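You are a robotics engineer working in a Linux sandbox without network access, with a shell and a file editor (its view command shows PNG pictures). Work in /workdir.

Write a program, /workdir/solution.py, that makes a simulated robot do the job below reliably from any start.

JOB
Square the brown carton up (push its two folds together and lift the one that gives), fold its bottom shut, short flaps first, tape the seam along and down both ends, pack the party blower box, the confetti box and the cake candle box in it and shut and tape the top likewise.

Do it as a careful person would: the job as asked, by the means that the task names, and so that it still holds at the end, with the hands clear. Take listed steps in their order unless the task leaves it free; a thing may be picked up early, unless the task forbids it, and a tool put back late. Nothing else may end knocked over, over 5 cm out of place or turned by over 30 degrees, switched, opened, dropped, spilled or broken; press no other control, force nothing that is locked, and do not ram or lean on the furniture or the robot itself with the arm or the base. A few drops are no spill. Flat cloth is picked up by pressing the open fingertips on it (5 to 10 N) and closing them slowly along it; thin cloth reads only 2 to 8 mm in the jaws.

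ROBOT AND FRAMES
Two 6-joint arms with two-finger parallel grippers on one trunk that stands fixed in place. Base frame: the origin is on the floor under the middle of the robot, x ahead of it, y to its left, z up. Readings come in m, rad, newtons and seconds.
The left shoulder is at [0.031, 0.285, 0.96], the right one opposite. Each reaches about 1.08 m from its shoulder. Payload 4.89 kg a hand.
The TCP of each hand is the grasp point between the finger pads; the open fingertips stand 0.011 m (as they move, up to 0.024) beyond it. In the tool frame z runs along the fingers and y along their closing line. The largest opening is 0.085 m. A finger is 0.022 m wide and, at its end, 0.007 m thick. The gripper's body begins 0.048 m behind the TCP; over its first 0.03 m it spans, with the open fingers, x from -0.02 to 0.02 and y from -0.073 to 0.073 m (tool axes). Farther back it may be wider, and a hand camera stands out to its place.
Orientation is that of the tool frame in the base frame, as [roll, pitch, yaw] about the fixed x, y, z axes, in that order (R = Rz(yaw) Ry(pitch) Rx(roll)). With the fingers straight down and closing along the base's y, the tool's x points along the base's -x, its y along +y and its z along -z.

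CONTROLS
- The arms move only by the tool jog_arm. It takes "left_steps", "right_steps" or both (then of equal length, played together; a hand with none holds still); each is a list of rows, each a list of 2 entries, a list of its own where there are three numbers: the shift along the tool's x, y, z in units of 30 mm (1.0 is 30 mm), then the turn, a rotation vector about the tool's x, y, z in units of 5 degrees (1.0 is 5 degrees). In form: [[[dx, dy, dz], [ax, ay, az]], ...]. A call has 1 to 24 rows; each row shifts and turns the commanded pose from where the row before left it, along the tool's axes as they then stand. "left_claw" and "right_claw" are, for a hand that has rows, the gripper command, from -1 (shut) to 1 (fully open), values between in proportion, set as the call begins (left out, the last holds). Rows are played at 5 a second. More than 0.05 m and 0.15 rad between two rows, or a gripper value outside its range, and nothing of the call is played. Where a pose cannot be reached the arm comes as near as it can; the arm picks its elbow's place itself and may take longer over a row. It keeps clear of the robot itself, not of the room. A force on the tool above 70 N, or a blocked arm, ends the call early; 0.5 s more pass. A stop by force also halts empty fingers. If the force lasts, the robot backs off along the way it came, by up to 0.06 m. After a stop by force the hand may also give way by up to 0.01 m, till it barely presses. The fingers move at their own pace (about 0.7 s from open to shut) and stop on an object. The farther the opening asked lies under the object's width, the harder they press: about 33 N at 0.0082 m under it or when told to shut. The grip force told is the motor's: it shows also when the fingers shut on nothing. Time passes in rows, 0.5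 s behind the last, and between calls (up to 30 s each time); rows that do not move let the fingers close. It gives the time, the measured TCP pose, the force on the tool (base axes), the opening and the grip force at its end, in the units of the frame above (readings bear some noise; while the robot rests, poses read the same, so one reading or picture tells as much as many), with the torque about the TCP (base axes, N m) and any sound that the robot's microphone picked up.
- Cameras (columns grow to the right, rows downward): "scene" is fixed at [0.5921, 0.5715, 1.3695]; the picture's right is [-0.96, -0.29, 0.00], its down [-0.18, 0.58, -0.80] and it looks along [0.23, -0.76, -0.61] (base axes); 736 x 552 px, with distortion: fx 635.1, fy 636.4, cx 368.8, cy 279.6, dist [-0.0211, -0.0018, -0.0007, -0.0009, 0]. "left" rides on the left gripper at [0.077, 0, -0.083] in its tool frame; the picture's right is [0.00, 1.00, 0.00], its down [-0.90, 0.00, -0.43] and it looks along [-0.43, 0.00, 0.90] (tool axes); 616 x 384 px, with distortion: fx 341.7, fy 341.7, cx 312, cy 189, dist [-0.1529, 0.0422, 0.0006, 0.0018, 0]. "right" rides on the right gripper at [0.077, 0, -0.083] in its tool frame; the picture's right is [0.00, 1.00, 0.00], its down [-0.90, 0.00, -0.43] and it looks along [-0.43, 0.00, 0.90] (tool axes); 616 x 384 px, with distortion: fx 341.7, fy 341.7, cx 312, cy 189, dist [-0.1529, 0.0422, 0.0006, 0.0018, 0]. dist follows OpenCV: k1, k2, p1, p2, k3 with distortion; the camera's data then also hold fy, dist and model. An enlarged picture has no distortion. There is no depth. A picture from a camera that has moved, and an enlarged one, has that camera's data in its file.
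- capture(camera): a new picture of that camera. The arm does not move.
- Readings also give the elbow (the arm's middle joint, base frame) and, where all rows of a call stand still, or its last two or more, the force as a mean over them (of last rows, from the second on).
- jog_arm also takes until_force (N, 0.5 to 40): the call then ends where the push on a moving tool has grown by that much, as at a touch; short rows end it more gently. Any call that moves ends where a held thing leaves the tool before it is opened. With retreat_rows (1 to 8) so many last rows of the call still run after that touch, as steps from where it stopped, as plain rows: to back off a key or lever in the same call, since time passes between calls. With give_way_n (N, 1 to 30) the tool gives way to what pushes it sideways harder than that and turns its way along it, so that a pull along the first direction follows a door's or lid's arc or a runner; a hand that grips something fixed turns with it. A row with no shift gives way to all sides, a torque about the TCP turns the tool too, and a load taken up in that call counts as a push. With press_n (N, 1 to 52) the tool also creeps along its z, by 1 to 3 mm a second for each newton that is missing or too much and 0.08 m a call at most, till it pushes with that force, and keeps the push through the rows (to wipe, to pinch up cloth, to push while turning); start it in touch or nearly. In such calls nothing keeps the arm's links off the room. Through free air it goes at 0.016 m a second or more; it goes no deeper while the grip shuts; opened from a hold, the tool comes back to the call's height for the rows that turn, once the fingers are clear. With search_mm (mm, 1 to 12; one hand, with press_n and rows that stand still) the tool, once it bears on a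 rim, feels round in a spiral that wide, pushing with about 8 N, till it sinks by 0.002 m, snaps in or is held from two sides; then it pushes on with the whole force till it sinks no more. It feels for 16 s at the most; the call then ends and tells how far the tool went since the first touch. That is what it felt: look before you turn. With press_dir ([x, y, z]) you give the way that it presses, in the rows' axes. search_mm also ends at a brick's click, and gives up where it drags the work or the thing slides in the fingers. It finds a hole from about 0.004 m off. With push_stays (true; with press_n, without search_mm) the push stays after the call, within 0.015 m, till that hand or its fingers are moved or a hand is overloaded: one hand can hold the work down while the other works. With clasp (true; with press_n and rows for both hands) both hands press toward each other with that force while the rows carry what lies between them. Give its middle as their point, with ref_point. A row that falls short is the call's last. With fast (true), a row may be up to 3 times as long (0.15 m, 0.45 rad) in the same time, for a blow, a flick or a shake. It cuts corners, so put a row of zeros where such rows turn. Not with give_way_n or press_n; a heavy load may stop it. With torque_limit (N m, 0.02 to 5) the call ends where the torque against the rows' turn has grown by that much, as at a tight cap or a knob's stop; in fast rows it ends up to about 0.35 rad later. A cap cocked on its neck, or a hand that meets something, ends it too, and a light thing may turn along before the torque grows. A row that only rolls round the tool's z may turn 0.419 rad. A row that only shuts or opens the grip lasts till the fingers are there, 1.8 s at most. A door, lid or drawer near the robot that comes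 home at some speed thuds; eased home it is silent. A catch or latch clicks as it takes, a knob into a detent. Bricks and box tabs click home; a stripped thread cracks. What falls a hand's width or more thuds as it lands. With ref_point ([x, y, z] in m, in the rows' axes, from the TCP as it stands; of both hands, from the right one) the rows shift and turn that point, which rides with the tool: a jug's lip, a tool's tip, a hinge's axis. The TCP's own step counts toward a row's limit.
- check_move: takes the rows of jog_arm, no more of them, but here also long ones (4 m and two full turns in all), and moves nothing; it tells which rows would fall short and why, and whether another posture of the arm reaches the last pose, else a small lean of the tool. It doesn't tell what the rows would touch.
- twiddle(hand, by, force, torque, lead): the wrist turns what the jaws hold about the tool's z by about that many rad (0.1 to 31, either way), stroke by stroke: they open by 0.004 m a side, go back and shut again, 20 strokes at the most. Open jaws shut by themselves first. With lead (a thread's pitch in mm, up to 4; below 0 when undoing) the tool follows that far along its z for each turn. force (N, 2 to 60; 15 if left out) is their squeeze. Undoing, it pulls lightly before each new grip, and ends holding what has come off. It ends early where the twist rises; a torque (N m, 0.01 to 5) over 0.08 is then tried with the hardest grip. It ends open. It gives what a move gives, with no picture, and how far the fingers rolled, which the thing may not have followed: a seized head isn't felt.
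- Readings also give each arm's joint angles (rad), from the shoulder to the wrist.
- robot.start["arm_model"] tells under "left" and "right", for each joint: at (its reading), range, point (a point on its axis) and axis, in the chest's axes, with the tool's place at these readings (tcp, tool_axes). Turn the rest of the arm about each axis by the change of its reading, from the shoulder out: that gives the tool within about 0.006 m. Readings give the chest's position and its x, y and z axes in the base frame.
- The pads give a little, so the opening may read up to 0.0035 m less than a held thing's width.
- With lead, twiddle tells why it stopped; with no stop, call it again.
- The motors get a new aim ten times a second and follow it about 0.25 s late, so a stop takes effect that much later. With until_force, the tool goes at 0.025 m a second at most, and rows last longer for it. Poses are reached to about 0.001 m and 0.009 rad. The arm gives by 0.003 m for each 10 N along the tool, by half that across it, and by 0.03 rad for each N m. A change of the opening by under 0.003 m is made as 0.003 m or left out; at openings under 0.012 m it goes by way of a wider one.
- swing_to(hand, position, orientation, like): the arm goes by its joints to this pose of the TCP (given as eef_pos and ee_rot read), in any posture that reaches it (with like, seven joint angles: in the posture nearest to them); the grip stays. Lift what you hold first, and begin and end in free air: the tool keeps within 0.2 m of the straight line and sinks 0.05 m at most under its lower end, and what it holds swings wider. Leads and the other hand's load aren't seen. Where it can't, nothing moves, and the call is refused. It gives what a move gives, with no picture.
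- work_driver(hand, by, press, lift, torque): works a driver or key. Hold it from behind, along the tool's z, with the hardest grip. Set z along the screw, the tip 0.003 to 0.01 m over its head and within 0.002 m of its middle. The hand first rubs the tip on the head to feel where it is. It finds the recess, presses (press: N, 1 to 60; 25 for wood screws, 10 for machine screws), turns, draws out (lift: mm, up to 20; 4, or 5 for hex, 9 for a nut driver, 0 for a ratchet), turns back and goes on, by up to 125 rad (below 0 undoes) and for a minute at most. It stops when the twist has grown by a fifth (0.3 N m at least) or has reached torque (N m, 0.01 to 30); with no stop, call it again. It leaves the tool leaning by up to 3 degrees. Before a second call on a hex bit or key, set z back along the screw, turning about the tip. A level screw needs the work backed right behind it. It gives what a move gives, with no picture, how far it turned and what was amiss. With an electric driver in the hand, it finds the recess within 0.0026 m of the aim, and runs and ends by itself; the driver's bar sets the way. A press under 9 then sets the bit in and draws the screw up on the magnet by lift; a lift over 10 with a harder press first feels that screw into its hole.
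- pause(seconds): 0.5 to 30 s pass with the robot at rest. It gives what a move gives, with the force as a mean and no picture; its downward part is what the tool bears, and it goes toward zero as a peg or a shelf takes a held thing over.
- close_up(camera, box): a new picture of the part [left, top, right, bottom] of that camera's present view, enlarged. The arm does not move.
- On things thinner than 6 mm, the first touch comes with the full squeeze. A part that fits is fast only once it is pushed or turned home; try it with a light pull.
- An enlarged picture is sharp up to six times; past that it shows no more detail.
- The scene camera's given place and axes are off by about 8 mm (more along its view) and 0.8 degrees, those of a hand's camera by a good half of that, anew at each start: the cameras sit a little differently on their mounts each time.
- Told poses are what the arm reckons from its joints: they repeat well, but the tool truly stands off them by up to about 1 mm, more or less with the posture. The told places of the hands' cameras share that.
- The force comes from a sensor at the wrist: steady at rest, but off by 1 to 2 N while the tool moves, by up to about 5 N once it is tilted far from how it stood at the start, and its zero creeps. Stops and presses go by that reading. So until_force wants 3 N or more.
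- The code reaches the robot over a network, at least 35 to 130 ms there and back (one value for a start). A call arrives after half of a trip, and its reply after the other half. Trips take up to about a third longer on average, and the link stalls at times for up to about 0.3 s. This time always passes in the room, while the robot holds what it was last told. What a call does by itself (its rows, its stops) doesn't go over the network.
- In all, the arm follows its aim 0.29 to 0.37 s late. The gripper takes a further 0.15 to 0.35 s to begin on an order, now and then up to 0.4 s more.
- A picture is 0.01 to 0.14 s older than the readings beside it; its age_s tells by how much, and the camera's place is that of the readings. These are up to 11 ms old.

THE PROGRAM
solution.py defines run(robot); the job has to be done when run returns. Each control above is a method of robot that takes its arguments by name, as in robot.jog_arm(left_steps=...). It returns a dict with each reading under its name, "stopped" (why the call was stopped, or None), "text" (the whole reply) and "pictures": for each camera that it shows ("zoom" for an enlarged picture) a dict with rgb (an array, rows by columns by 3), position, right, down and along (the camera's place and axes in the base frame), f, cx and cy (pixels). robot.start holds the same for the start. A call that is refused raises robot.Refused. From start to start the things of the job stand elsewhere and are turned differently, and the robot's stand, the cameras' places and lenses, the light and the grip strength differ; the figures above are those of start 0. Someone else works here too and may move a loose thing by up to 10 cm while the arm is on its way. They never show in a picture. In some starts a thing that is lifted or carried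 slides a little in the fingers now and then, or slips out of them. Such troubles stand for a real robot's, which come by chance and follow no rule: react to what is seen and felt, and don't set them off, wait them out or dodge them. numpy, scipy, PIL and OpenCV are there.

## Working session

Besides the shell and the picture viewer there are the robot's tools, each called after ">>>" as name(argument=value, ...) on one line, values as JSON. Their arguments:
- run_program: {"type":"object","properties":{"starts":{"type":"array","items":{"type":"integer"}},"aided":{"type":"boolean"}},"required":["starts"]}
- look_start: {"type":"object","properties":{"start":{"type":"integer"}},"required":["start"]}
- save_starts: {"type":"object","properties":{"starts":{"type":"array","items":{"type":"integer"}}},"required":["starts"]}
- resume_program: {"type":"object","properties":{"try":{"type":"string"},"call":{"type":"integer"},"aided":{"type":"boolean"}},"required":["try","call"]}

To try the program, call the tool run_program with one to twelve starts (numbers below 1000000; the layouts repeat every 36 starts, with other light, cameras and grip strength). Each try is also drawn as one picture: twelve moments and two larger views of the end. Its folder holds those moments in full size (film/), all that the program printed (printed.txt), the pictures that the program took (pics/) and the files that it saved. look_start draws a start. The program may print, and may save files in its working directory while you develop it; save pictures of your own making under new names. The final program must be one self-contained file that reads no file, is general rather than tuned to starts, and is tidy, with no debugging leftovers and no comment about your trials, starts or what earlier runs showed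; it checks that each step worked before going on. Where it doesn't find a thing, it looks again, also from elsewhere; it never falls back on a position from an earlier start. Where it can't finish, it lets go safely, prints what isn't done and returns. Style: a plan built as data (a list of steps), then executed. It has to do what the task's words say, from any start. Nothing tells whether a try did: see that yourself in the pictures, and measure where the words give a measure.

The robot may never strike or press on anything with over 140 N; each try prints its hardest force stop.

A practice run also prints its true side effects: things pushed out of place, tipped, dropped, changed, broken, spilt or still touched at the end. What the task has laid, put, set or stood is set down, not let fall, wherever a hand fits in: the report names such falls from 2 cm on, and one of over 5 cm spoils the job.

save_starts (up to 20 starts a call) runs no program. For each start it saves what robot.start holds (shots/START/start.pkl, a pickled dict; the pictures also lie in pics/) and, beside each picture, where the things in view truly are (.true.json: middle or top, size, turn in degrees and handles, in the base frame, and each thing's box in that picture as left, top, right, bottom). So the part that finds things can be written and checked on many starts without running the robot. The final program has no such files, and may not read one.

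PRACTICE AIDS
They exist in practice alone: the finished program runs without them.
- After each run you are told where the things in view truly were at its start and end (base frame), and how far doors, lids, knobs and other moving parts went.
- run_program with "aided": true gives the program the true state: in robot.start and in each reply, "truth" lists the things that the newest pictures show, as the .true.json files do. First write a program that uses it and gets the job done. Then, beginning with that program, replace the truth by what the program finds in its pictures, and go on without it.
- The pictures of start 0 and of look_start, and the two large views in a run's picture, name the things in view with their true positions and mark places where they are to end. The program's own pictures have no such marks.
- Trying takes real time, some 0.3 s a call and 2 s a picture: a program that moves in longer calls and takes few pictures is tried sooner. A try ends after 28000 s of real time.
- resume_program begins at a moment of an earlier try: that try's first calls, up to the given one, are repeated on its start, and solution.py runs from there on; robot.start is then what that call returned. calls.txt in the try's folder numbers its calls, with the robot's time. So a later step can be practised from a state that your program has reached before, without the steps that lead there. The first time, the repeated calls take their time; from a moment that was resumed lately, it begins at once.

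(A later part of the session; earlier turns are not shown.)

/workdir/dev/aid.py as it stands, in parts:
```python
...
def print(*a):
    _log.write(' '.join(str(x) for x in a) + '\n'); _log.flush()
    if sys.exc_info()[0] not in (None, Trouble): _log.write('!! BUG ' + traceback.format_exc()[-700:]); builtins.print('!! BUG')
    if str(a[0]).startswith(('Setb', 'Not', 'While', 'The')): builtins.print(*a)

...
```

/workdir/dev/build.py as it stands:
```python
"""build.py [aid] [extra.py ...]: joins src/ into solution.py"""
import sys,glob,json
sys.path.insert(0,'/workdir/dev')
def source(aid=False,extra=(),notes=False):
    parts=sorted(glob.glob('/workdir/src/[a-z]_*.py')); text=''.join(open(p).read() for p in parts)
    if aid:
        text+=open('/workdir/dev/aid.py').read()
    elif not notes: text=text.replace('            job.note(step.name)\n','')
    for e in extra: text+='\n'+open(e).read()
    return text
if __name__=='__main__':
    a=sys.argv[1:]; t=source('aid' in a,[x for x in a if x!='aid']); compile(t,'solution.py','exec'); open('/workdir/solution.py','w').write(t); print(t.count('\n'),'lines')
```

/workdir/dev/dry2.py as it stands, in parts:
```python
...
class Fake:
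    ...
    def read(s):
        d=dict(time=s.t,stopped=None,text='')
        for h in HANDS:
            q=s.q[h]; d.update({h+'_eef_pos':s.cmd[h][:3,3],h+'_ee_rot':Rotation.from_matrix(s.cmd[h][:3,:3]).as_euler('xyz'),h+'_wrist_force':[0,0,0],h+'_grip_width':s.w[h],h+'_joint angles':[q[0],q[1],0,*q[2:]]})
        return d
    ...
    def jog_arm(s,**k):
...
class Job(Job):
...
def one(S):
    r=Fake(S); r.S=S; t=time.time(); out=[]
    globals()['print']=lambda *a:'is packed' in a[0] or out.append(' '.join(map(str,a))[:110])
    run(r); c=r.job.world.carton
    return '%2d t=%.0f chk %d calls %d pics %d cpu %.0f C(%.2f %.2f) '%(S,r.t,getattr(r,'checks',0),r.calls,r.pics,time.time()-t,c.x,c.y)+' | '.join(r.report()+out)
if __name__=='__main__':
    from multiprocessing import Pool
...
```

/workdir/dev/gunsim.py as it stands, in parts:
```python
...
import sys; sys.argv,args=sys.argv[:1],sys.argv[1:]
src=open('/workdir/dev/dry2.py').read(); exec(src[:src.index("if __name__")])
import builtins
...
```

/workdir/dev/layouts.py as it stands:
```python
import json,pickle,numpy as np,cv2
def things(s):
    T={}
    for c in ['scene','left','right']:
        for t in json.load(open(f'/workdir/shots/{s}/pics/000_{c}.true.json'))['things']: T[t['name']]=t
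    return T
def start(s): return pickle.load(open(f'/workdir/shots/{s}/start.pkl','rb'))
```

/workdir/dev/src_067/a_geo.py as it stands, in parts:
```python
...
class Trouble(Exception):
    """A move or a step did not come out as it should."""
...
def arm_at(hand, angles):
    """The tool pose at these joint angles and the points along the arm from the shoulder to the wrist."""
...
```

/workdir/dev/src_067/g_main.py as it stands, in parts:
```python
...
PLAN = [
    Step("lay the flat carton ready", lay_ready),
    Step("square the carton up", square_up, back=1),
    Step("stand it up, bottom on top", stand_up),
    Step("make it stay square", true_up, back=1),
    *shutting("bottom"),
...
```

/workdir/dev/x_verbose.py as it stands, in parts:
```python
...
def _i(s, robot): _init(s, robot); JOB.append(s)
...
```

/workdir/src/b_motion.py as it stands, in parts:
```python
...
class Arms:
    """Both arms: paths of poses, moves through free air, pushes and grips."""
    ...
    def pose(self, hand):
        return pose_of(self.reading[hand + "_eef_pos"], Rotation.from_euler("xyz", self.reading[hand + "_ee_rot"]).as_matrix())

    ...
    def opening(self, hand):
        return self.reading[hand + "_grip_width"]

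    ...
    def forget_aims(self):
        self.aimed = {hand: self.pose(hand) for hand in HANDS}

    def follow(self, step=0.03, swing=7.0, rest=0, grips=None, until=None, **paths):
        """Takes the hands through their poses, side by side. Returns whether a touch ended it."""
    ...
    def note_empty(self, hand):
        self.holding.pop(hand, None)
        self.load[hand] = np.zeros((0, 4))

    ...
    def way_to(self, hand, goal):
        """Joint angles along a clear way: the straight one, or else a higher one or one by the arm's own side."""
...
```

```bash
cd /workdir && cat > dev/x_gundrop.py <<'E'

# dev only: lets the gun go in mid-carry, to practise the recoveries
import random
_travel, _rng, _left = Arms.travel, [], {'tape the bottom': 2, 'put the tape gun back after the bottom': 1}
del PLAN[[p.name for p in PLAN].index("check the bottom's tape") + 1:]
def _tr(s, hand, goal, grip=None):
    what, step = s.holding.get(hand, ('',))[0], JOB[0].step
    if not _rng: _rng.append(random.Random(int(1e6 * abs(s.robot.start['left_eef_pos'][0] + s.robot.start['right_eef_pos'][1])) + SEED))
    r = _rng[0]; callers = [f.name for f in traceback.extract_stack()]
    if 'gun' in what and _left.get(step) and 'fetch_gun' not in callers and 'let_go' not in callers:
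        _left[step] -= 1; poses = [arm_at(hand, a)[0] for a in s.way_to(hand, goal)]
        share = r.uniform(0.0, 0.7) if step.startswith('tape') else r.uniform(0.4, 1.0)
        s.follow(step=0.045, swing=8.3, **{hand: poses[:1 + int(share * (len(poses) - 1))]}); w = s.opening(hand); more = r.choice((0.005, 0.012))
        for to in (w + more, w + 0.015, 0):
            s.reading = s.robot.jog_arm(**{hand + '_steps': [[[0, 0, 0], [0, 0, 0]]] * 4, hand + '_claw': to / 0.0425 - 1})
        s.forget_aims(); s.note_empty(hand)
        raise Trouble('INJECTED drop at %.2f, %s' % (share, np.round(1000 * s.pose(hand)[:3, 3])))
    return _travel(s, hand, goal, grip)
Arms.travel = _tr
SEED = 3
E
cat dev/x_verbose.py | head -40; cat dev/brief.sh; python3 dev/build.py aid dev/x_verbose.py dev/x_gundrop.py; python3 - <<'E'
# smoke test of the add-on on the stand-in
import sys; sys.argv=['x']
src=open('/workdir/dev/dry2.py').read(); exec(src[:src.index("if __name__")])
import traceback, builtins
JOB=[None]; _i=Job.__init__
def init(s,r): _i(s,r); JOB[0]=s; s.step=''
Job.__init__=init
def note(s,t): s.step=t; s.robot.tag=t
Job.note=note
exec(open('/workdir/dev/x_gundrop.py').read())
builtins.print(one(3))
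E
```

```text
_play = Arms.play
WATCH = False
def _p(s, paths, options):
    try: return _play(s, paths, options)
    finally:
        r = s.reading; who = [f.name + ':%d' % f.lineno for f in traceback.extract_stack() if f.name not in ('_p', 'follow', 'g')][-2:]
        extra = ''
        if WATCH and 'right' in s.holding and 'gun' in s.holding['right'][0] and JOB[0].gauge is not None and 'right' in paths:
            v = JOB[0].view('right'); ih, miss = _slid(v, s.pose('right'), inverse(GUN_GRIP), JOB[0].gauge); d = inverse(GUN_HOLD) @ GUN_GRIP @ ih @ GUN_HOLD
            extra = 'gun %s %.1f m%.1f' % (1000 * d[[0, 2], 3], turn_between(np.eye(4), d)[1], 1000 * miss)
        F = JOB[0].world.carton.frame[:3, :3] if JOB[0].world.carton else np.eye(3)
        print('    ~', s.robot.calls, who[-1], *[x for h in paths for x in (h[0], s.force(h) @ F, np.round(np.array(r[h + '_torque']) @ s.pose(h)[:3, :3] * 10, 0), '%.4f' % s.opening(h))], (r['stopped'] or '')[:36], extra)
Arms.play = _p
_slid = slid_gun.__closure__[1].cell_contents if callable(slid_gun.__closure__[1].cell_contents) and slid_gun.__closure__[1].cell_contents.__name__ == 'slid_gun' else slid_gun.__closure__[0].cell_contents
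JOB = []
_init = Job.__init__
def _i(s, robot): _init(s, robot); JOB.append(s)
Job.__init__ = _i
def only(n):
    """stop after n steps of the plan from the resumed one"""
    k = [p.name for p in PLAN].index(RESUME_STEP); del PLAN[k + n:]
# brief.sh RUN: setbacks and oddities of each try of a run
for d in /workdir/runs/$1_*; do echo "== ${d##*/} $(tail -1 $d/log.txt | cut -c1-60) $(grep '^#' $d/log.txt | tail -1 | grep -o 't=.*')"; grep -E "^(Setb|While|!! BUG|   gaps|   !! call|  !! truth)" $d/log.txt | cut -c1-170; done
2080 lines
 3 t=564 chk 5 calls 196 pics 62 cpu 4 C(0.70 -0.20) Setback while trying to tape the bottom: INJECTED drop at 0.48, [ 846. -512. 1087.]. | Setback while trying to tape the bottom: INJECTED drop at 0.48, [ 831. -515. 1054.]. | Setback while trying to put the tape gun back after the bottom: INJECTED drop at 0.57, [ 711. -325. 1112.].
```

>>> run_program(starts=[1081,1086,1054,1056,1092,1093,1094,1095,1096,1097,1098,1099], aided=true)

```text
start 1081: the program ran to its end; ended at 2553 s after 1028 calls; force stops 0; side effects: none; picture: runs/069_start1081/film.png
truly, at the start (base frame, m): brown carton middle [0.749, -0.073, 0.742], turned -108.0 degrees; party blower box middle [0.797, 0.234, 0.768], turned -23.0 degrees; brown carton inside top [0.706, -0.06, 0.818], turned -108.0 degrees; confetti box middle [0.831, 0.323, 0.767], turned -19.0 degrees; cake candle box middle [0.762, 0.146, 0.763], turned -23.0 degrees; brown carton back bottom flap middle [0.619, -0.189, 0.751], turned to 0.0 degrees (shut 90.0, open 0.0); brown carton right bottom flap middle [0.612, -0.224, 0.744], turned to -0.0 degrees (shut 90.0, open 0.0); brown carton back wall middle [0.703, -0.216, 0.751], turned to 178.0 degrees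 (shut 90.0, open 0.0); brown carton right wall middle [0.693, -0.25, 0.744], turned to 2.0 degrees (shut 90.0, open 0.0); brown carton front bottom flap middle [0.664, -0.046, 0.742], turned to 0.0 degrees (shut 90.0, open 0.0); brown carton left bottom flap middle [0.679, -0.014, 0.748], turned to 0.0 degrees (shut 90.0, open 0.0); brown carton left wall middle [0.76, -0.04, 0.748], turned to 2.0 degrees (shut 90.0, open 0.0); brown carton back top flap middle [0.788, -0.243, 0.751], turned to 0.0 degrees (shut 90.0, open 0.0); brown carton right top flap middle [0.774, -0.275, 0.744], turned to -0.0 degrees (shut 90.0, open 0.0); brown carton front top flap middle [0.834, -0.1, 0.742], turned to 0.0 degrees (shut 90.0, open 0.0); brown carton left top flap middle [0.841, -0.065, 0.748], turned to 0.0 degrees (shut 90.0, open 0.0)
truly, at the end (base frame, m): brown carton middle [0.64, -0.229, 0.866], turned -32.0 degrees; party blower box middle [0.797, 0.234, 0.768], turned -23.0 degrees; confetti box middle [0.831, 0.323, 0.767], turned -19.0 degrees; cake candle box middle [0.762, 0.146, 0.763], turned -23.0 degrees; red tape gun middle [0.679, -0.212, 0.962], turned 155.0 degrees; brown carton front bottom flap middle [0.66, -0.197, 0.917], turned to 90.3 degrees (shut 90.0, open 0.0); brown carton left bottom flap middle [0.62, -0.128, 0.913], turned to 90.3 degrees (shut 90.0, open 0.0); brown carton right bottom flap middle [0.747, -0.204, 0.911], turned to 92.9 degrees (shut 90.0, open 0.0)
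truly, parts that move: brown carton back bottom flap turns from 90 (shut) to 0 (open) degrees: 0 at the start, -9.6 to 90.4 on the way, 90.3 at the end; brown carton right bottom flap turns from 90 (shut) to 0 (open) degrees: -0 at the start, -0 to 172 on the way, 92.9 at the end; brown carton back wall turns from 90 (shut) to 0 (open) degrees: 178 at the start, 45 to 178 on the way, 92.6 at the end; brown carton right wall turns from 90 (shut) to 0 (open) degrees: 2 at the start, 2 to 135 on the way, 87.4 at the end; brown carton front bottom flap turns from 90 (shut) to 0 (open) degrees: 0 at the start, 0 to 90.4 on the way, 90.3 at the end; brown carton left bottom flap turns from 90 (shut) to 0 (open) degrees: 0 at the start, 0 to 160.6 on the way, 90.3 at the end; brown carton left wall turns from 90 (shut) to 0 (open) degrees: 2 at the start, 2 to 135 on the way, 87.4 at the end; brown carton back top flap turns from 90 (shut) to 0 (open) degrees: 0 at the start, -2.2 to 3.9 on the way, 1.6 at the end
Setback while trying to tape the bottom: INJECTED drop at 0.62, [ 827. -451. 1170.].
Setback while trying to tape the bottom: the tape gun does not come to lie ready.
Setback while trying to tape the bottom: the tape gun does not come to lie ready.
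Setback while trying to tape the bottom: the tape gun does not come to lie ready.
Setback while trying to tape the bottom: INJECTED drop at 0.38, [ 806. -486. 1078.].
Setback while trying to put the tape gun back after the bottom: INJECTED drop at 0.45, [ 625. -250. 1183.].
Setback while trying to put the tape gun back after the bottom: the tape gun is not where it should be.
Setback while trying to put the tape gun back after the bottom: the tape gun is not where it should be.
Setback while trying to put the tape gun back after the bottom: the tape gun is not where it should be.
Setback while trying to put the tape gun back after the bottom: the tape gun is not where it should be.
Setback while trying to put the tape gun back after the bottom: the tape gun is not where it should be.
Setback while trying to put the tape gun back after the bottom: the tape gun is not where it should be.
Setback while trying to put the tape gun back after the bottom: the gun is not to be seen.
Setback while trying to put the tape gun back after the bottom: the tape gun is not where it should be.
Not done: put the tape gun back after the bottom; check the bottom's tape.

start 1086: the program ran to its end; ended at 917 s after 377 calls; force stops 0; side effects: none; picture: runs/069_start1086/film.png
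truly, at the start (base frame, m): brown carton middle [0.794, -0.175, 0.742], turned -90.0 degrees; party blower box middle [0.731, 0.145, 0.768], turned -155.0 degrees; brown carton inside top [0.749, -0.175, 0.818], turned -90.0 degrees; confetti box middle [0.774, 0.06, 0.767], turned -151.0 degrees; cake candle box middle [0.688, 0.229, 0.763], turned -155.0 degrees; brown carton back bottom flap middle [0.705, -0.325, 0.751], turned to 0.0 degrees (shut 90.0, open 0.0); brown carton back wall middle [0.794, -0.325, 0.751], turned to 178.0 degrees (shut 90.0, open 0.0); brown carton back top flap middle [0.883, -0.325, 0.751], turned to 0.0 degrees (shut 90.0, open 0.0); order board middle [0.731, 0.145, 0.745], turned -153.0 degrees; brown carton front bottom flap middle [0.705, -0.175, 0.742], turned to 0.0 degrees (shut 90.0, open 0.0); red tape gun middle [0.898, -0.547, 0.769], turned 14.0 degrees; brown carton left bottom flap middle [0.708, -0.14, 0.748], turned to 0.0 degrees (shut 90.0, open 0.0); brown carton left wall middle [0.793, -0.14, 0.748], turned to 2.0 degrees (shut 90.0, open 0.0); brown carton front top flap middle [0.882, -0.175, 0.742], turned to 0.0 degrees (shut 90.0, open 0.0); brown carton left top flap middle [0.878, -0.14, 0.748], turned to 0.0 degrees (shut 90.0, open 0.0)
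truly, at the end (base frame, m): brown carton middle [0.635, -0.257, 0.866], turned -36.0 degrees; party blower box middle [0.731, 0.145, 0.768], turned -155.0 degrees; brown carton inside top [0.68, -0.195, 0.911], turned -36.0 degrees; confetti box middle [0.774, 0.06, 0.767], turned -151.0 degrees; cake candle box middle [0.688, 0.229, 0.763], turned -155.0 degrees; brown carton left bottom flap middle [0.622, -0.155, 0.913], turned to 90.1 degrees (shut 90.0, open 0.0); brown carton left wall middle [0.592, -0.131, 0.866], turned to 87.5 degrees (shut 90.0, open 0.0); brown carton front bottom flap middle [0.657, -0.226, 0.917], turned to 90.3 degrees (shut 90.0, open 0.0); brown carton back bottom flap middle [0.707, -0.167, 0.917], turned to 90.3 degrees (shut 90.0, open 0.0); brown carton left top flap middle [0.591, -0.131, 0.782], turned to -0.9 degrees (shut 90.0, open 0.0); brown carton back wall middle [0.73, -0.136, 0.866], turned to 92.5 degrees (shut 90.0, open 0.0); brown carton right bottom flap middle [0.743, -0.239, 0.911], turned to 92.6 degrees (shut 90.0, open 0.0); brown carton front top flap middle [0.635, -0.257, 0.778], turned to 1.2 degrees (shut 90.0, open 0.0); brown carton back top flap middle [0.73, -0.137, 0.778], turned to 0.6 degrees (shut 90.0, open 0.0); brown carton right wall middle [0.773, -0.262, 0.866], turned to 87.5 degrees (shut 90.0, open 0.0); order board middle [0.731, 0.145, 0.745], turned -153.0 degrees
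truly, parts that move: brown carton back bottom flap turns from 90 (shut) to 0 (open) degrees: 0 at the start, -9.3 to 90.5 on the way, 90.3 at the end; brown carton back wall turns from 90 (shut) to 0 (open) degrees: 178 at the start, 45 to 178 on the way, 92.5 at the end; brown carton back top flap turns from 90 (shut) to 0 (open) degrees: 0 at the start, 0 to 3.8 on the way, 0.6 at the end; brown carton front bottom flap turns from 90 (shut) to 0 (open) degrees: 0 at the start, -1.5 to 90.4 on the way, 90.3 at the end; brown carton left bottom flap turns from 90 (shut) to 0 (open) degrees: 0 at the start, 0 to 159.7 on the way, 90.1 at the end; brown carton left wall turns from 90 (shut) to 0 (open) degrees: 2 at the start, 2 to 135 on the way, 87.5 at the end; brown carton front top flap turns from 90 (shut) to 0 (open) degrees: 0 at the start, -0.1 to 2.3 on the way, 1.2 at the end; brown carton left top flap turns from 90 (shut) to 0 (open) degrees: 0 at the start, -1 to 0 on the way, -0.9 at the end
Setback while trying to tape the bottom: INJECTED drop at 0.58, [ 883. -453. 1059.].
Setback while trying to tape the bottom: INJECTED drop at 0.64, [ 871. -429. 1093.].
Setback while trying to put the tape gun back after the bottom: INJECTED drop at 0.78, [ 830. -406. 1004.].
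The carton is packed and taped.

start 1054: the program ran to its end; ended at 860 s after 361 calls; force stops 0; side effects: none; picture: runs/069_start1054/film.png
truly, at the start (base frame, m): brown carton middle [0.776, -0.15, 0.742], turned -88.0 degrees; party blower box middle [0.797, 0.16, 0.768], turned 42.0 degrees; brown carton inside top [0.731, -0.152, 0.818], turned -88.0 degrees; confetti box middle [0.732, 0.229, 0.767], turned 46.0 degrees; cake candle box middle [0.862, 0.091, 0.763], turned 42.0 degrees; brown carton back bottom flap middle [0.692, -0.303, 0.751], turned to 0.0 degrees (shut 90.0, open 0.0); brown carton back wall middle [0.781, -0.3, 0.751], turned to 178.0 degrees (shut 90.0, open 0.0); brown carton front bottom flap middle [0.687, -0.154, 0.742], turned to 0.0 degrees (shut 90.0, open 0.0); brown carton left bottom flap middle [0.69, -0.118, 0.748], turned to 0.0 degrees (shut 90.0, open 0.0); order board middle [0.797, 0.16, 0.745], turned 43.0 degrees; brown carton back top flap middle [0.87, -0.297, 0.751], turned to 0.0 degrees (shut 90.0, open 0.0); brown carton left wall middle [0.775, -0.115, 0.748], turned to 2.0 degrees (shut 90.0, open 0.0); brown carton front top flap middle [0.865, -0.147, 0.742], turned to 0.0 degrees (shut 90.0, open 0.0); red tape gun middle [0.861, -0.544, 0.769], turned -5.0 degrees; brown carton left top flap middle [0.859, -0.112, 0.748], turned to 0.0 degrees (shut 90.0, open 0.0)
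truly, at the end (base frame, m): brown carton middle [0.616, -0.219, 0.866], turned -44.0 degrees; party blower box middle [0.797, 0.16, 0.768], turned 42.0 degrees; brown carton inside top [0.669, -0.164, 0.911], turned -44.0 degrees; confetti box middle [0.732, 0.229, 0.767], turned 46.0 degrees; cake candle box middle [0.862, 0.091, 0.763], turned 42.0 degrees; brown carton left bottom flap middle [0.617, -0.116, 0.913], turned to 90.0 degrees (shut 90.0, open 0.0); brown carton left wall middle [0.591, -0.089, 0.866], turned to 87.5 degrees (shut 90.0, open 0.0); brown carton front bottom flap middle [0.643, -0.192, 0.917], turned to 90.3 degrees (shut 90.0, open 0.0); brown carton back bottom flap middle [0.701, -0.141, 0.917], turned to 90.3 degrees (shut 90.0, open 0.0); brown carton left top flap middle [0.591, -0.088, 0.782], turned to -0.9 degrees (shut 90.0, open 0.0); brown carton back wall middle [0.727, -0.113, 0.866], turned to 92.5 degrees (shut 90.0, open 0.0); brown carton right bottom flap middle [0.726, -0.216, 0.912], turned to 92.1 degrees (shut 90.0, open 0.0); brown carton front top flap middle [0.616, -0.219, 0.778], turned to 0.4 degrees (shut 90.0, open 0.0); brown carton back top flap middle [0.726, -0.114, 0.778], turned to 1.5 degrees (shut 90.0, open 0.0); brown carton right wall middle [0.752, -0.244, 0.866], turned to 87.5 degrees (shut 90.0, open 0.0); brown carton right top flap middle [0.751, -0.243, 0.782], turned to 1.5 degrees (shut 90.0, open 0.0)
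truly, parts that move: brown carton back bottom flap turns from 90 (shut) to 0 (open) degrees: 0 at the start, -9.2 to 90.5 on the way, 90.3 at the end; brown carton back wall turns from 90 (shut) to 0 (open) degrees: 178 at the start, 45 to 178 on the way, 92.5 at the end; brown carton front bottom flap turns from 90 (shut) to 0 (open) degrees: 0 at the start, -0.9 to 90.4 on the way, 90.3 at the end; brown carton left bottom flap turns from 90 (shut) to 0 (open) degrees: 0 at the start, 0 to 158.1 on the way, 90 at the end; brown carton back top flap turns from 90 (shut) to 0 (open) degrees: 0 at the start, -0.3 to 2.9 on the way, 1.5 at the end; brown carton left wall turns from 90 (shut) to 0 (open) degrees: 2 at the start, 2 to 135 on the way, 87.5 at the end; brown carton front top flap turns from 90 (shut) to 0 (open) degrees: 0 at the start, 0 to 2.4 on the way, 0.4 at the end; brown carton left top flap turns from 90 (shut) to 0 (open) degrees: 0 at the start, -1 to 0 on the way, -0.9 at the end
Setback while trying to tape the bottom: INJECTED drop at 0.62, [ 859. -431. 1087.].
Setback while trying to tape the bottom: INJECTED drop at 0.12, [ 784. -590.  936.].
Setback while trying to put the tape gun back after the bottom: INJECTED drop at 0.82, [ 800. -436. 1010.].
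The carton is packed and taped.

start 1056: the program ran to its end; ended at 957 s after 382 calls; force stops 0; side effects: none; picture: runs/069_start1056/film.png
truly, at the start (base frame, m): brown carton middle [0.826, -0.127, 0.742], turned -89.0 degrees; party blower box middle [0.788, 0.166, 0.768], turned 136.0 degrees; brown carton inside top [0.781, -0.128, 0.818], turned -89.0 degrees; confetti box middle [0.724, 0.096, 0.767], turned 140.0 degrees; cake candle box middle [0.852, 0.236, 0.763], turned 136.0 degrees; brown carton back bottom flap middle [0.74, -0.279, 0.751], turned to 0.0 degrees (shut 90.0, open 0.0); brown carton right bottom flap middle [0.745, -0.314, 0.744], turned to -0.0 degrees (shut 90.0, open 0.0); order board middle [0.788, 0.166, 0.745], turned 138.0 degrees; brown carton back wall middle [0.829, -0.277, 0.751], turned to 178.0 degrees (shut 90.0, open 0.0); brown carton front bottom flap middle [0.737, -0.129, 0.742], turned to 0.0 degrees (shut 90.0, open 0.0); brown carton right wall middle [0.83, -0.312, 0.744], turned to 2.0 degrees (shut 90.0, open 0.0); brown carton left bottom flap middle [0.74, -0.094, 0.748], turned to 0.0 degrees (shut 90.0, open 0.0); brown carton left wall middle [0.825, -0.092, 0.748], turned to 2.0 degrees (shut 90.0, open 0.0); brown carton back top flap middle [0.918, -0.275, 0.751], turned to 0.0 degrees (shut 90.0, open 0.0); brown carton right top flap middle [0.915, -0.31, 0.744], turned to -0.0 degrees (shut 90.0, open 0.0)
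truly, at the end (base frame, m): brown carton middle [0.625, -0.228, 0.866], turned -41.0 degrees; party blower box middle [0.788, 0.166, 0.768], turned 136.0 degrees; brown carton inside top [0.675, -0.171, 0.911], turned -41.0 degrees; confetti box middle [0.724, 0.096, 0.767], turned 140.0 degrees; cake candle box middle [0.852, 0.236, 0.763], turned 136.0 degrees; brown carton front bottom flap middle [0.645, -0.205, 0.94], turned to 53.3 degrees (shut 90.0, open 0.0); brown carton right bottom flap middle [0.734, -0.22, 0.912], turned to 92.5 degrees (shut 90.0, open 0.0)
truly, parts that move: brown carton back bottom flap turns from 90 (shut) to 0 (open) degrees: 0 at the start, -9.4 to 90.4 on the way, 53.3 at the end; brown carton right bottom flap turns from 90 (shut) to 0 (open) degrees: -0 at the start, -0 to 171.6 on the way, 92.5 at the end; brown carton back wall turns from 90 (shut) to 0 (open) degrees: 178 at the start, 45 to 178 on the way, 92.6 at the end; brown carton front bottom flap turns from 90 (shut) to 0 (open) degrees: 0 at the start, -1.5 to 90.4 on the way, 53.3 at the end; brown carton right wall turns from 90 (shut) to 0 (open) degrees: 2 at the start, 2 to 135 on the way, 87.4 at the end; brown carton left bottom flap turns from 90 (shut) to 0 (open) degrees: 0 at the start, 0 to 160.8 on the way, 89.3 at the end; brown carton left wall turns from 90 (shut) to 0 (open) degrees: 2 at the start, 2 to 135 on the way, 87.4 at the end; brown carton back top flap turns from 90 (shut) to 0 (open) degrees: 0 at the start, -0.2 to 1.4 on the way, 1.4 at the end
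Setback while trying to tape the bottom: INJECTED drop at 0.23, [ 764. -527. 1078.].
Setback while trying to tape the bottom: INJECTED drop at 0.51, [ 834. -441. 1012.].
Setback while trying to tape the bottom: the gun is not to be seen.
Setback while trying to tape the bottom: the tape gun is out of reach.
Setback while trying to tape the bottom: the gun is not to be seen.
Setback while trying to tape the bottom: the tape gun is out of reach.
Setback while trying to tape the bottom: the gun is not to be seen.
Setback while trying to tape the bottom: the tape gun is out of reach.
Setback while trying to tape the bottom: the gun is not to be seen.
Not done: tape the bottom; put the tape gun back after the bottom; check the bottom's tape.

start 1092: the program ran to its end; ended at 3689 s after 1406 calls; force stops 0; side effects: none; picture: runs/069_start1092/film.png
truly, at the start (base frame, m): brown carton middle [0.826, -0.127, 0.742], turned -89.0 degrees; party blower box middle [0.788, 0.166, 0.768], turned 136.0 degrees; brown carton inside top [0.781, -0.128, 0.818], turned -89.0 degrees; confetti box middle [0.724, 0.096, 0.767], turned 140.0 degrees; cake candle box middle [0.852, 0.236, 0.763], turned 136.0 degrees; brown carton back bottom flap middle [0.74, -0.279, 0.751], turned to 0.0 degrees (shut 90.0, open 0.0); brown carton right bottom flap middle [0.745, -0.314, 0.744], turned to -0.0 degrees (shut 90.0, open 0.0); brown carton back wall middle [0.829, -0.277, 0.751], turned to 178.0 degrees (shut 90.0, open 0.0); brown carton right wall middle [0.83, -0.312, 0.744], turned to 2.0 degrees (shut 90.0, open 0.0); order board middle [0.788, 0.166, 0.745], turned 138.0 degrees; brown carton front bottom flap middle [0.737, -0.129, 0.742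], turned to 0.0 degrees (shut 90.0, open 0.0); brown carton left bottom flap middle [0.74, -0.094, 0.748], turned to 0.0 degrees (shut 90.0, open 0.0); brown carton right top flap middle [0.915, -0.31, 0.744], turned to -0.0 degrees (shut 90.0, open 0.0); brown carton back top flap middle [0.918, -0.275, 0.751], turned to 0.0 degrees (shut 90.0, open 0.0); red tape gun middle [0.833, -0.56, 0.769], turned -25.0 degrees; brown carton left wall middle [0.825, -0.092, 0.748], turned to 2.0 degrees (shut 90.0, open 0.0)
truly, at the end (base frame, m): brown carton middle [0.628, -0.239, 0.866], turned -37.0 degrees; party blower box middle [0.788, 0.166, 0.768], turned 136.0 degrees; brown carton inside top [0.674, -0.177, 0.911], turned -37.0 degrees; confetti box middle [0.724, 0.096, 0.767], turned 140.0 degrees; cake candle box middle [0.852, 0.236, 0.763], turned 136.0 degrees; brown carton front bottom flap middle [0.646, -0.214, 0.94], turned to 53.3 degrees (shut 90.0, open 0.0); brown carton right bottom flap middle [0.737, -0.222, 0.912], turned to 92.5 degrees (shut 90.0, open 0.0); brown carton left bottom flap middle [0.617, -0.136, 0.914], turned to 89.1 degrees (shut 90.0, open 0.0)
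truly, parts that move: brown carton back bottom flap turns from 90 (shut) to 0 (open) degrees: 0 at the start, -9.4 to 90.4 on the way, 53.3 at the end; brown carton right bottom flap turns from 90 (shut) to 0 (open) degrees: -0 at the start, -0 to 171.9 on the way, 92.5 at the end; brown carton back wall turns from 90 (shut) to 0 (open) degrees: 178 at the start, 45 to 178 on the way, 92.6 at the end; brown carton right wall turns from 90 (shut) to 0 (open) degrees: 2 at the start, 2 to 135 on the way, 87.4 at the end; brown carton front bottom flap turns from 90 (shut) to 0 (open) degrees: 0 at the start, -0.1 to 90.4 on the way, 53.3 at the end; brown carton left bottom flap turns from 90 (shut) to 0 (open) degrees: 0 at the start, 0 to 160.1 on the way, 89.1 at the end; brown carton right top flap turns from 90 (shut) to 0 (open) degrees: -0 at the start, -0 to 0.7 on the way, 0.7 at the end; brown carton back top flap turns from 90 (shut) to 0 (open) degrees: 0 at the start, -0.2 to 1.4 on the way, 1.3 at the end
Setback while trying to tape the bottom: INJECTED drop at 0.36, [ 823. -509. 1078.].
Setback while trying to tape the bottom: INJECTED drop at 0.40, [ 823. -500. 1087.].
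Setback while trying to tape the bottom: the tape gun has slipped out of the fingers.
Setback while trying to tape the bottom: the tape gun does not come to lie ready.
Setback while trying to tape the bottom: the tape gun does not come to lie ready.
Setback while trying to tape the bottom: the tape gun has slipped out of the fingers.
Setback while trying to tape the bottom: the tape gun does not come to lie ready.
Setback while trying to tape the bottom: the tape gun does not come to lie ready.
Setback while trying to tape the bottom: the tape gun does not come to lie ready.
Not done: tape the bottom; put the tape gun back after the bottom; check the bottom's tape.

start 1093: the program ran to its end; ended at 1314 s after 560 calls; force stops 0; side effects: none; picture: runs/069_start1093/film.png
truly, at the start (base frame, m): brown carton middle [0.825, -0.058, 0.742], turned -93.0 degrees; party blower box middle [0.752, 0.279, 0.768], turned 153.0 degrees; brown carton inside top [0.78, -0.056, 0.818], turned -93.0 degrees; confetti box middle [0.712, 0.193, 0.767], turned 157.0 degrees; cake candle box middle [0.793, 0.365, 0.763], turned 153.0 degrees; order board middle [0.752, 0.279, 0.745], turned 155.0 degrees; brown carton back bottom flap middle [0.728, -0.203, 0.751], turned to 0.0 degrees (shut 90.0, open 0.0); brown carton right bottom flap middle [0.73, -0.238, 0.744], turned to -0.0 degrees (shut 90.0, open 0.0); brown carton front bottom flap middle [0.736, -0.053, 0.742], turned to 0.0 degrees (shut 90.0, open 0.0); brown carton back wall middle [0.817, -0.208, 0.751], turned to 178.0 degrees (shut 90.0, open 0.0); brown carton left bottom flap middle [0.742, -0.019, 0.748], turned to 0.0 degrees (shut 90.0, open 0.0)
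truly, at the end (base frame, m): brown carton middle [0.672, -0.2, 0.866], turned -19.0 degrees; party blower box middle [0.752, 0.279, 0.768], turned 153.0 degrees; brown carton inside top [0.697, -0.128, 0.911], turned -19.0 degrees; confetti box middle [0.712, 0.193, 0.767], turned 157.0 degrees; cake candle box middle [0.793, 0.365, 0.763], turned 153.0 degrees; brown carton left bottom flap middle [0.63, -0.106, 0.913], turned to 90.0 degrees (shut 90.0, open 0.0); brown carton left wall middle [0.595, -0.092, 0.866], turned to 87.5 degrees (shut 90.0, open 0.0); brown carton front bottom flap middle [0.684, -0.164, 0.917], turned to 90.3 degrees (shut 90.0, open 0.0); brown carton back bottom flap middle [0.716, -0.094, 0.917], turned to 90.3 degrees (shut 90.0, open 0.0); brown carton left top flap middle [0.594, -0.091, 0.782], turned to -0.9 degrees (shut 90.0, open 0.0); brown carton back wall middle [0.728, -0.058, 0.866], turned to 92.5 degrees (shut 90.0, open 0.0); brown carton front top flap middle [0.672, -0.2, 0.778], turned to 0.4 degrees (shut 90.0, open 0.0); brown carton back top flap middle [0.728, -0.059, 0.778], turned to 1.6 degrees (shut 90.0, open 0.0); brown carton right wall middle [0.805, -0.166, 0.866], turned to 87.5 degrees (shut 90.0, open 0.0)
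truly, parts that move: brown carton back bottom flap turns from 90 (shut) to 0 (open) degrees: 0 at the start, -9.4 to 90.4 on the way, 90.3 at the end; brown carton right bottom flap turns from 90 (shut) to 0 (open) degrees: -0 at the start, -0 to 172 on the way, 92.2 at the end; brown carton front bottom flap turns from 90 (shut) to 0 (open) degrees: 0 at the start, -1.5 to 90.3 on the way, 90.3 at the end; brown carton back wall turns from 90 (shut) to 0 (open) degrees: 178 at the start, 45 to 178 on the way, 92.5 at the end; brown carton left bottom flap turns from 90 (shut) to 0 (open) degrees: 0 at the start, 0 to 159.2 on the way, 90 at the end; brown carton left wall turns from 90 (shut) to 0 (open) degrees: 2 at the start, 2 to 135 on the way, 87.5 at the end; brown carton left top flap turns from 90 (shut) to 0 (open) degrees: 0 at the start, -1.1 to 0 on the way, -0.9 at the end; brown carton front top flap turns from 90 (shut) to 0 (open) degrees: 0 at the start, -1 to 2.2 on the way, 0.4 at the end
Setback while trying to tape the bottom: INJECTED drop at 0.42, [ 814. -423. 1088.].
Setback while trying to tape the bottom: INJECTED drop at 0.43, [ 830. -472. 1042.].
Setback while trying to put the tape gun back after the bottom: INJECTED drop at 0.61, [ 664. -291. 1143.].
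Setback while trying to check the bottom's tape: the flaps do not stay shut.
The carton is packed and taped.

start 1094: the program ran to its end; ended at 875 s after 374 calls; force stops 0; side effects: none; picture: runs/069_start1094/film.png
truly, at the start (base frame, m): brown carton middle [0.744, -0.192, 0.742], turned -98.0 degrees; party blower box middle [0.752, 0.118, 0.768], turned 180.0 degrees; brown carton inside top [0.7, -0.186, 0.818], turned -98.0 degrees; confetti box middle [0.754, 0.023, 0.767], turned -176.0 degrees; cake candle box middle [0.749, 0.213, 0.763], turned 180.0 degrees; brown carton back bottom flap middle [0.636, -0.328, 0.751], turned to 0.0 degrees (shut 90.0, open 0.0); brown carton back wall middle [0.724, -0.34, 0.751], turned to 178.0 degrees (shut 90.0, open 0.0); brown carton back top flap middle [0.812, -0.353, 0.751], turned to 0.0 degrees (shut 90.0, open 0.0); brown carton front bottom flap middle [0.656, -0.18, 0.742], turned to 0.0 degrees (shut 90.0, open 0.0); order board middle [0.752, 0.118, 0.745], turned -179.0 degrees; brown carton left bottom flap middle [0.665, -0.145, 0.748], turned to 0.0 degrees (shut 90.0, open 0.0); brown carton left wall middle [0.749, -0.157, 0.748], turned to 2.0 degrees (shut 90.0, open 0.0); brown carton front top flap middle [0.832, -0.204, 0.742], turned to 0.0 degrees (shut 90.0, open 0.0); brown carton left top flap middle [0.833, -0.169, 0.748], turned to 0.0 degrees (shut 90.0, open 0.0); red tape gun middle [0.874, -0.614, 0.769], turned 24.0 degrees
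truly, at the end (base frame, m): brown carton middle [0.635, -0.25, 0.866], turned -35.0 degrees; party blower box middle [0.752, 0.118, 0.768], turned 180.0 degrees; brown carton inside top [0.68, -0.187, 0.911], turned -35.0 degrees; confetti box middle [0.791, 0.042, 0.767], turned -177.0 degrees; cake candle box middle [0.749, 0.213, 0.763], turned 180.0 degrees; brown carton left bottom flap middle [0.622, -0.148, 0.913], turned to 90.1 degrees (shut 90.0, open 0.0); brown carton left wall middle [0.592, -0.124, 0.866], turned to 87.5 degrees (shut 90.0, open 0.0); brown carton front bottom flap middle [0.658, -0.219, 0.917], turned to 90.3 degrees (shut 90.0, open 0.0); brown carton back bottom flap middle [0.708, -0.16, 0.917], turned to 90.3 degrees (shut 90.0, open 0.0); brown carton left top flap middle [0.591, -0.124, 0.782], turned to -0.4 degrees (shut 90.0, open 0.0); brown carton back wall middle [0.73, -0.129, 0.866], turned to 92.5 degrees (shut 90.0, open 0.0); brown carton right bottom flap middle [0.743, -0.231, 0.912], turned to 91.9 degrees (shut 90.0, open 0.0); brown carton front top flap middle [0.635, -0.25, 0.778], turned to 0.2 degrees (shut 90.0, open 0.0); brown carton back top flap middle [0.729, -0.129, 0.778], turned to 1.6 degrees (shut 90.0, open 0.0); brown carton right wall middle [0.774, -0.254, 0.866], turned to 87.5 degrees (shut 90.0, open 0.0); order board middle [0.752, 0.118, 0.745], turned -179.0 degrees
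truly, parts that move: brown carton back bottom flap turns from 90 (shut) to 0 (open) degrees: 0 at the start, -9.5 to 90.4 on the way, 90.3 at the end; brown carton back wall turns from 90 (shut) to 0 (open) degrees: 178 at the start, 45.3 to 178 on the way, 92.5 at the end; brown carton back top flap turns from 90 (shut) to 0 (open) degrees: 0 at the start, 0 to 3 on the way, 1.6 at the end; brown carton front bottom flap turns from 90 (shut) to 0 (open) degrees: 0 at the start, -1.5 to 90.3 on the way, 90.3 at the end; brown carton left bottom flap turns from 90 (shut) to 0 (open) degrees: 0 at the start, 0 to 160.7 on the way, 90.1 at the end; brown carton left wall turns from 90 (shut) to 0 (open) degrees: 2 at the start, 2 to 134.7 on the way, 87.5 at the end; brown carton front top flap turns from 90 (shut) to 0 (open) degrees: 0 at the start, 0 to 2.2 on the way, 0.2 at the end; brown carton left top flap turns from 90 (shut) to 0 (open) degrees: 0 at the start, -1 to 0 on the way, -0.4 at the end
Setback while trying to tape the bottom: INJECTED drop at 0.28, [ 860. -583. 1018.].
Setback while trying to tape the bottom: INJECTED drop at 0.24, [ 792. -592. 1026.].
Setback while trying to put the tape gun back after the bottom: INJECTED drop at 0.69, [ 807. -400. 1077.].
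The carton is packed and taped.

start 1095: the program ran to its end; ended at 883 s after 351 calls; force stops 0; side effects: none; picture: runs/069_start1095/film.png
truly, at the start (base frame, m): brown carton middle [0.87, -0.141, 0.742], turned -115.0 degrees; party blower box middle [0.896, 0.188, 0.768], turned -97.0 degrees; brown carton inside top [0.829, -0.122, 0.818], turned -115.0 degrees; confetti box middle [0.99, 0.178, 0.767], turned -93.0 degrees; cake candle box middle [0.801, 0.197, 0.763], turned -97.0 degrees; order board middle [0.896, 0.188, 0.745], turned -95.0 degrees; brown carton back bottom flap middle [0.725, -0.238, 0.751], turned to 0.0 degrees (shut 90.0, open 0.0); brown carton right bottom flap middle [0.714, -0.272, 0.744], turned to -0.0 degrees (shut 90.0, open 0.0); brown carton right wall middle [0.791, -0.308, 0.744], turned to 2.0 degrees (shut 90.0, open 0.0); brown carton back wall middle [0.806, -0.276, 0.751], turned to 178.0 degrees (shut 90.0, open 0.0)
truly, at the end (base frame, m): brown carton middle [0.712, -0.242, 0.866], turned -38.0 degrees; party blower box middle [0.896, 0.188, 0.768], turned -97.0 degrees; confetti box middle [0.99, 0.178, 0.767], turned -93.0 degrees; cake candle box middle [0.801, 0.197, 0.763], turned -97.0 degrees; brown carton front bottom flap middle [0.731, -0.218, 0.94], turned to 53.3 degrees (shut 90.0, open 0.0)
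truly, parts that move: brown carton back bottom flap turns from 90 (shut) to 0 (open) degrees: 0 at the start, -9.4 to 90.3 on the way, 53.3 at the end; brown carton right bottom flap turns from 90 (shut) to 0 (open) degrees: -0 at the start, -0 to 172 on the way, 92.9 at the end; brown carton right wall turns from 90 (shut) to 0 (open) degrees: 2 at the start, 2 to 135 on the way, 87.4 at the end; brown carton back wall turns from 90 (shut) to 0 (open) degrees: 178 at the start, 45 to 178 on the way, 92.6 at the end; brown carton left bottom flap turns from 90 (shut) to 0 (open) degrees: 0 at the start, 0 to 159.6 on the way, 88.9 at the end; brown carton front bottom flap turns from 90 (shut) to 0 (open) degrees: 0 at the start, -1.5 to 90.3 on the way, 53.3 at the end; brown carton left wall turns from 90 (shut) to 0 (open) degrees: 2 at the start, 2 to 135 on the way, 87.4 at the end; brown carton left top flap turns from 90 (shut) to 0 (open) degrees: 0 at the start, -1 to 0.9 on the way, 0.9 at the end
Setback while trying to tape the bottom: INJECTED drop at 0.14, [ 960. -536.  987.].
Setback while trying to tape the bottom: INJECTED drop at 0.19, [ 954. -587.  954.].
Setback while trying to tape the bottom: the tape gun is out of reach.
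Setback while trying to tape the bottom: the tape gun is not where it should be.
Setback while trying to tape the bottom: the tape gun is out of reach.
Setback while trying to tape the bottom: the tape gun was not between the fingers, which read 0.033 m.
Setback while trying to tape the bottom: the tape gun is not where it should be.
Setback while trying to tape the bottom: the tape gun is not where it should be.
Setback while trying to tape the bottom: a hand has met something on its way in.
Not done: tape the bottom; put the tape gun back after the bottom; check the bottom's tape.

start 1096: the program ran to its end; ended at 1445 s after 573 calls; force stops 0; side effects: parcel gun on the floor; picture: runs/069_start1096/film.png
truly, at the start (base frame, m): brown carton middle [0.819, -0.137, 0.742], turned -98.0 degrees; party blower box middle [0.732, 0.154, 0.768], turned -15.0 degrees; brown carton inside top [0.775, -0.13, 0.818], turned -98.0 degrees; confetti box middle [0.755, 0.246, 0.767], turned -11.0 degrees; cake candle box middle [0.71, 0.061, 0.763], turned -15.0 degrees; brown carton back bottom flap middle [0.71, -0.272, 0.751], turned to 0.0 degrees (shut 90.0, open 0.0); brown carton right bottom flap middle [0.708, -0.307, 0.744], turned to -0.0 degrees (shut 90.0, open 0.0); order board middle [0.732, 0.154, 0.745], turned -14.0 degrees; brown carton front bottom flap middle [0.731, -0.124, 0.742], turned to 0.0 degrees (shut 90.0, open 0.0); brown carton back wall middle [0.798, -0.285, 0.751], turned to 178.0 degrees (shut 90.0, open 0.0); brown carton left bottom flap middle [0.74, -0.09, 0.748], turned to 0.0 degrees (shut 90.0, open 0.0); brown carton right wall middle [0.792, -0.32, 0.744], turned to 2.0 degrees (shut 90.0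, open 0.0); brown carton left wall middle [0.824, -0.102, 0.748], turned to 2.0 degrees (shut 90.0, open 0.0); brown carton back top flap middle [0.885, -0.298, 0.751], turned to 0.0 degrees (shut 90.0, open 0.0); brown carton right top flap middle [0.877, -0.332, 0.744], turned to -0.0 degrees (shut 90.0, open 0.0)
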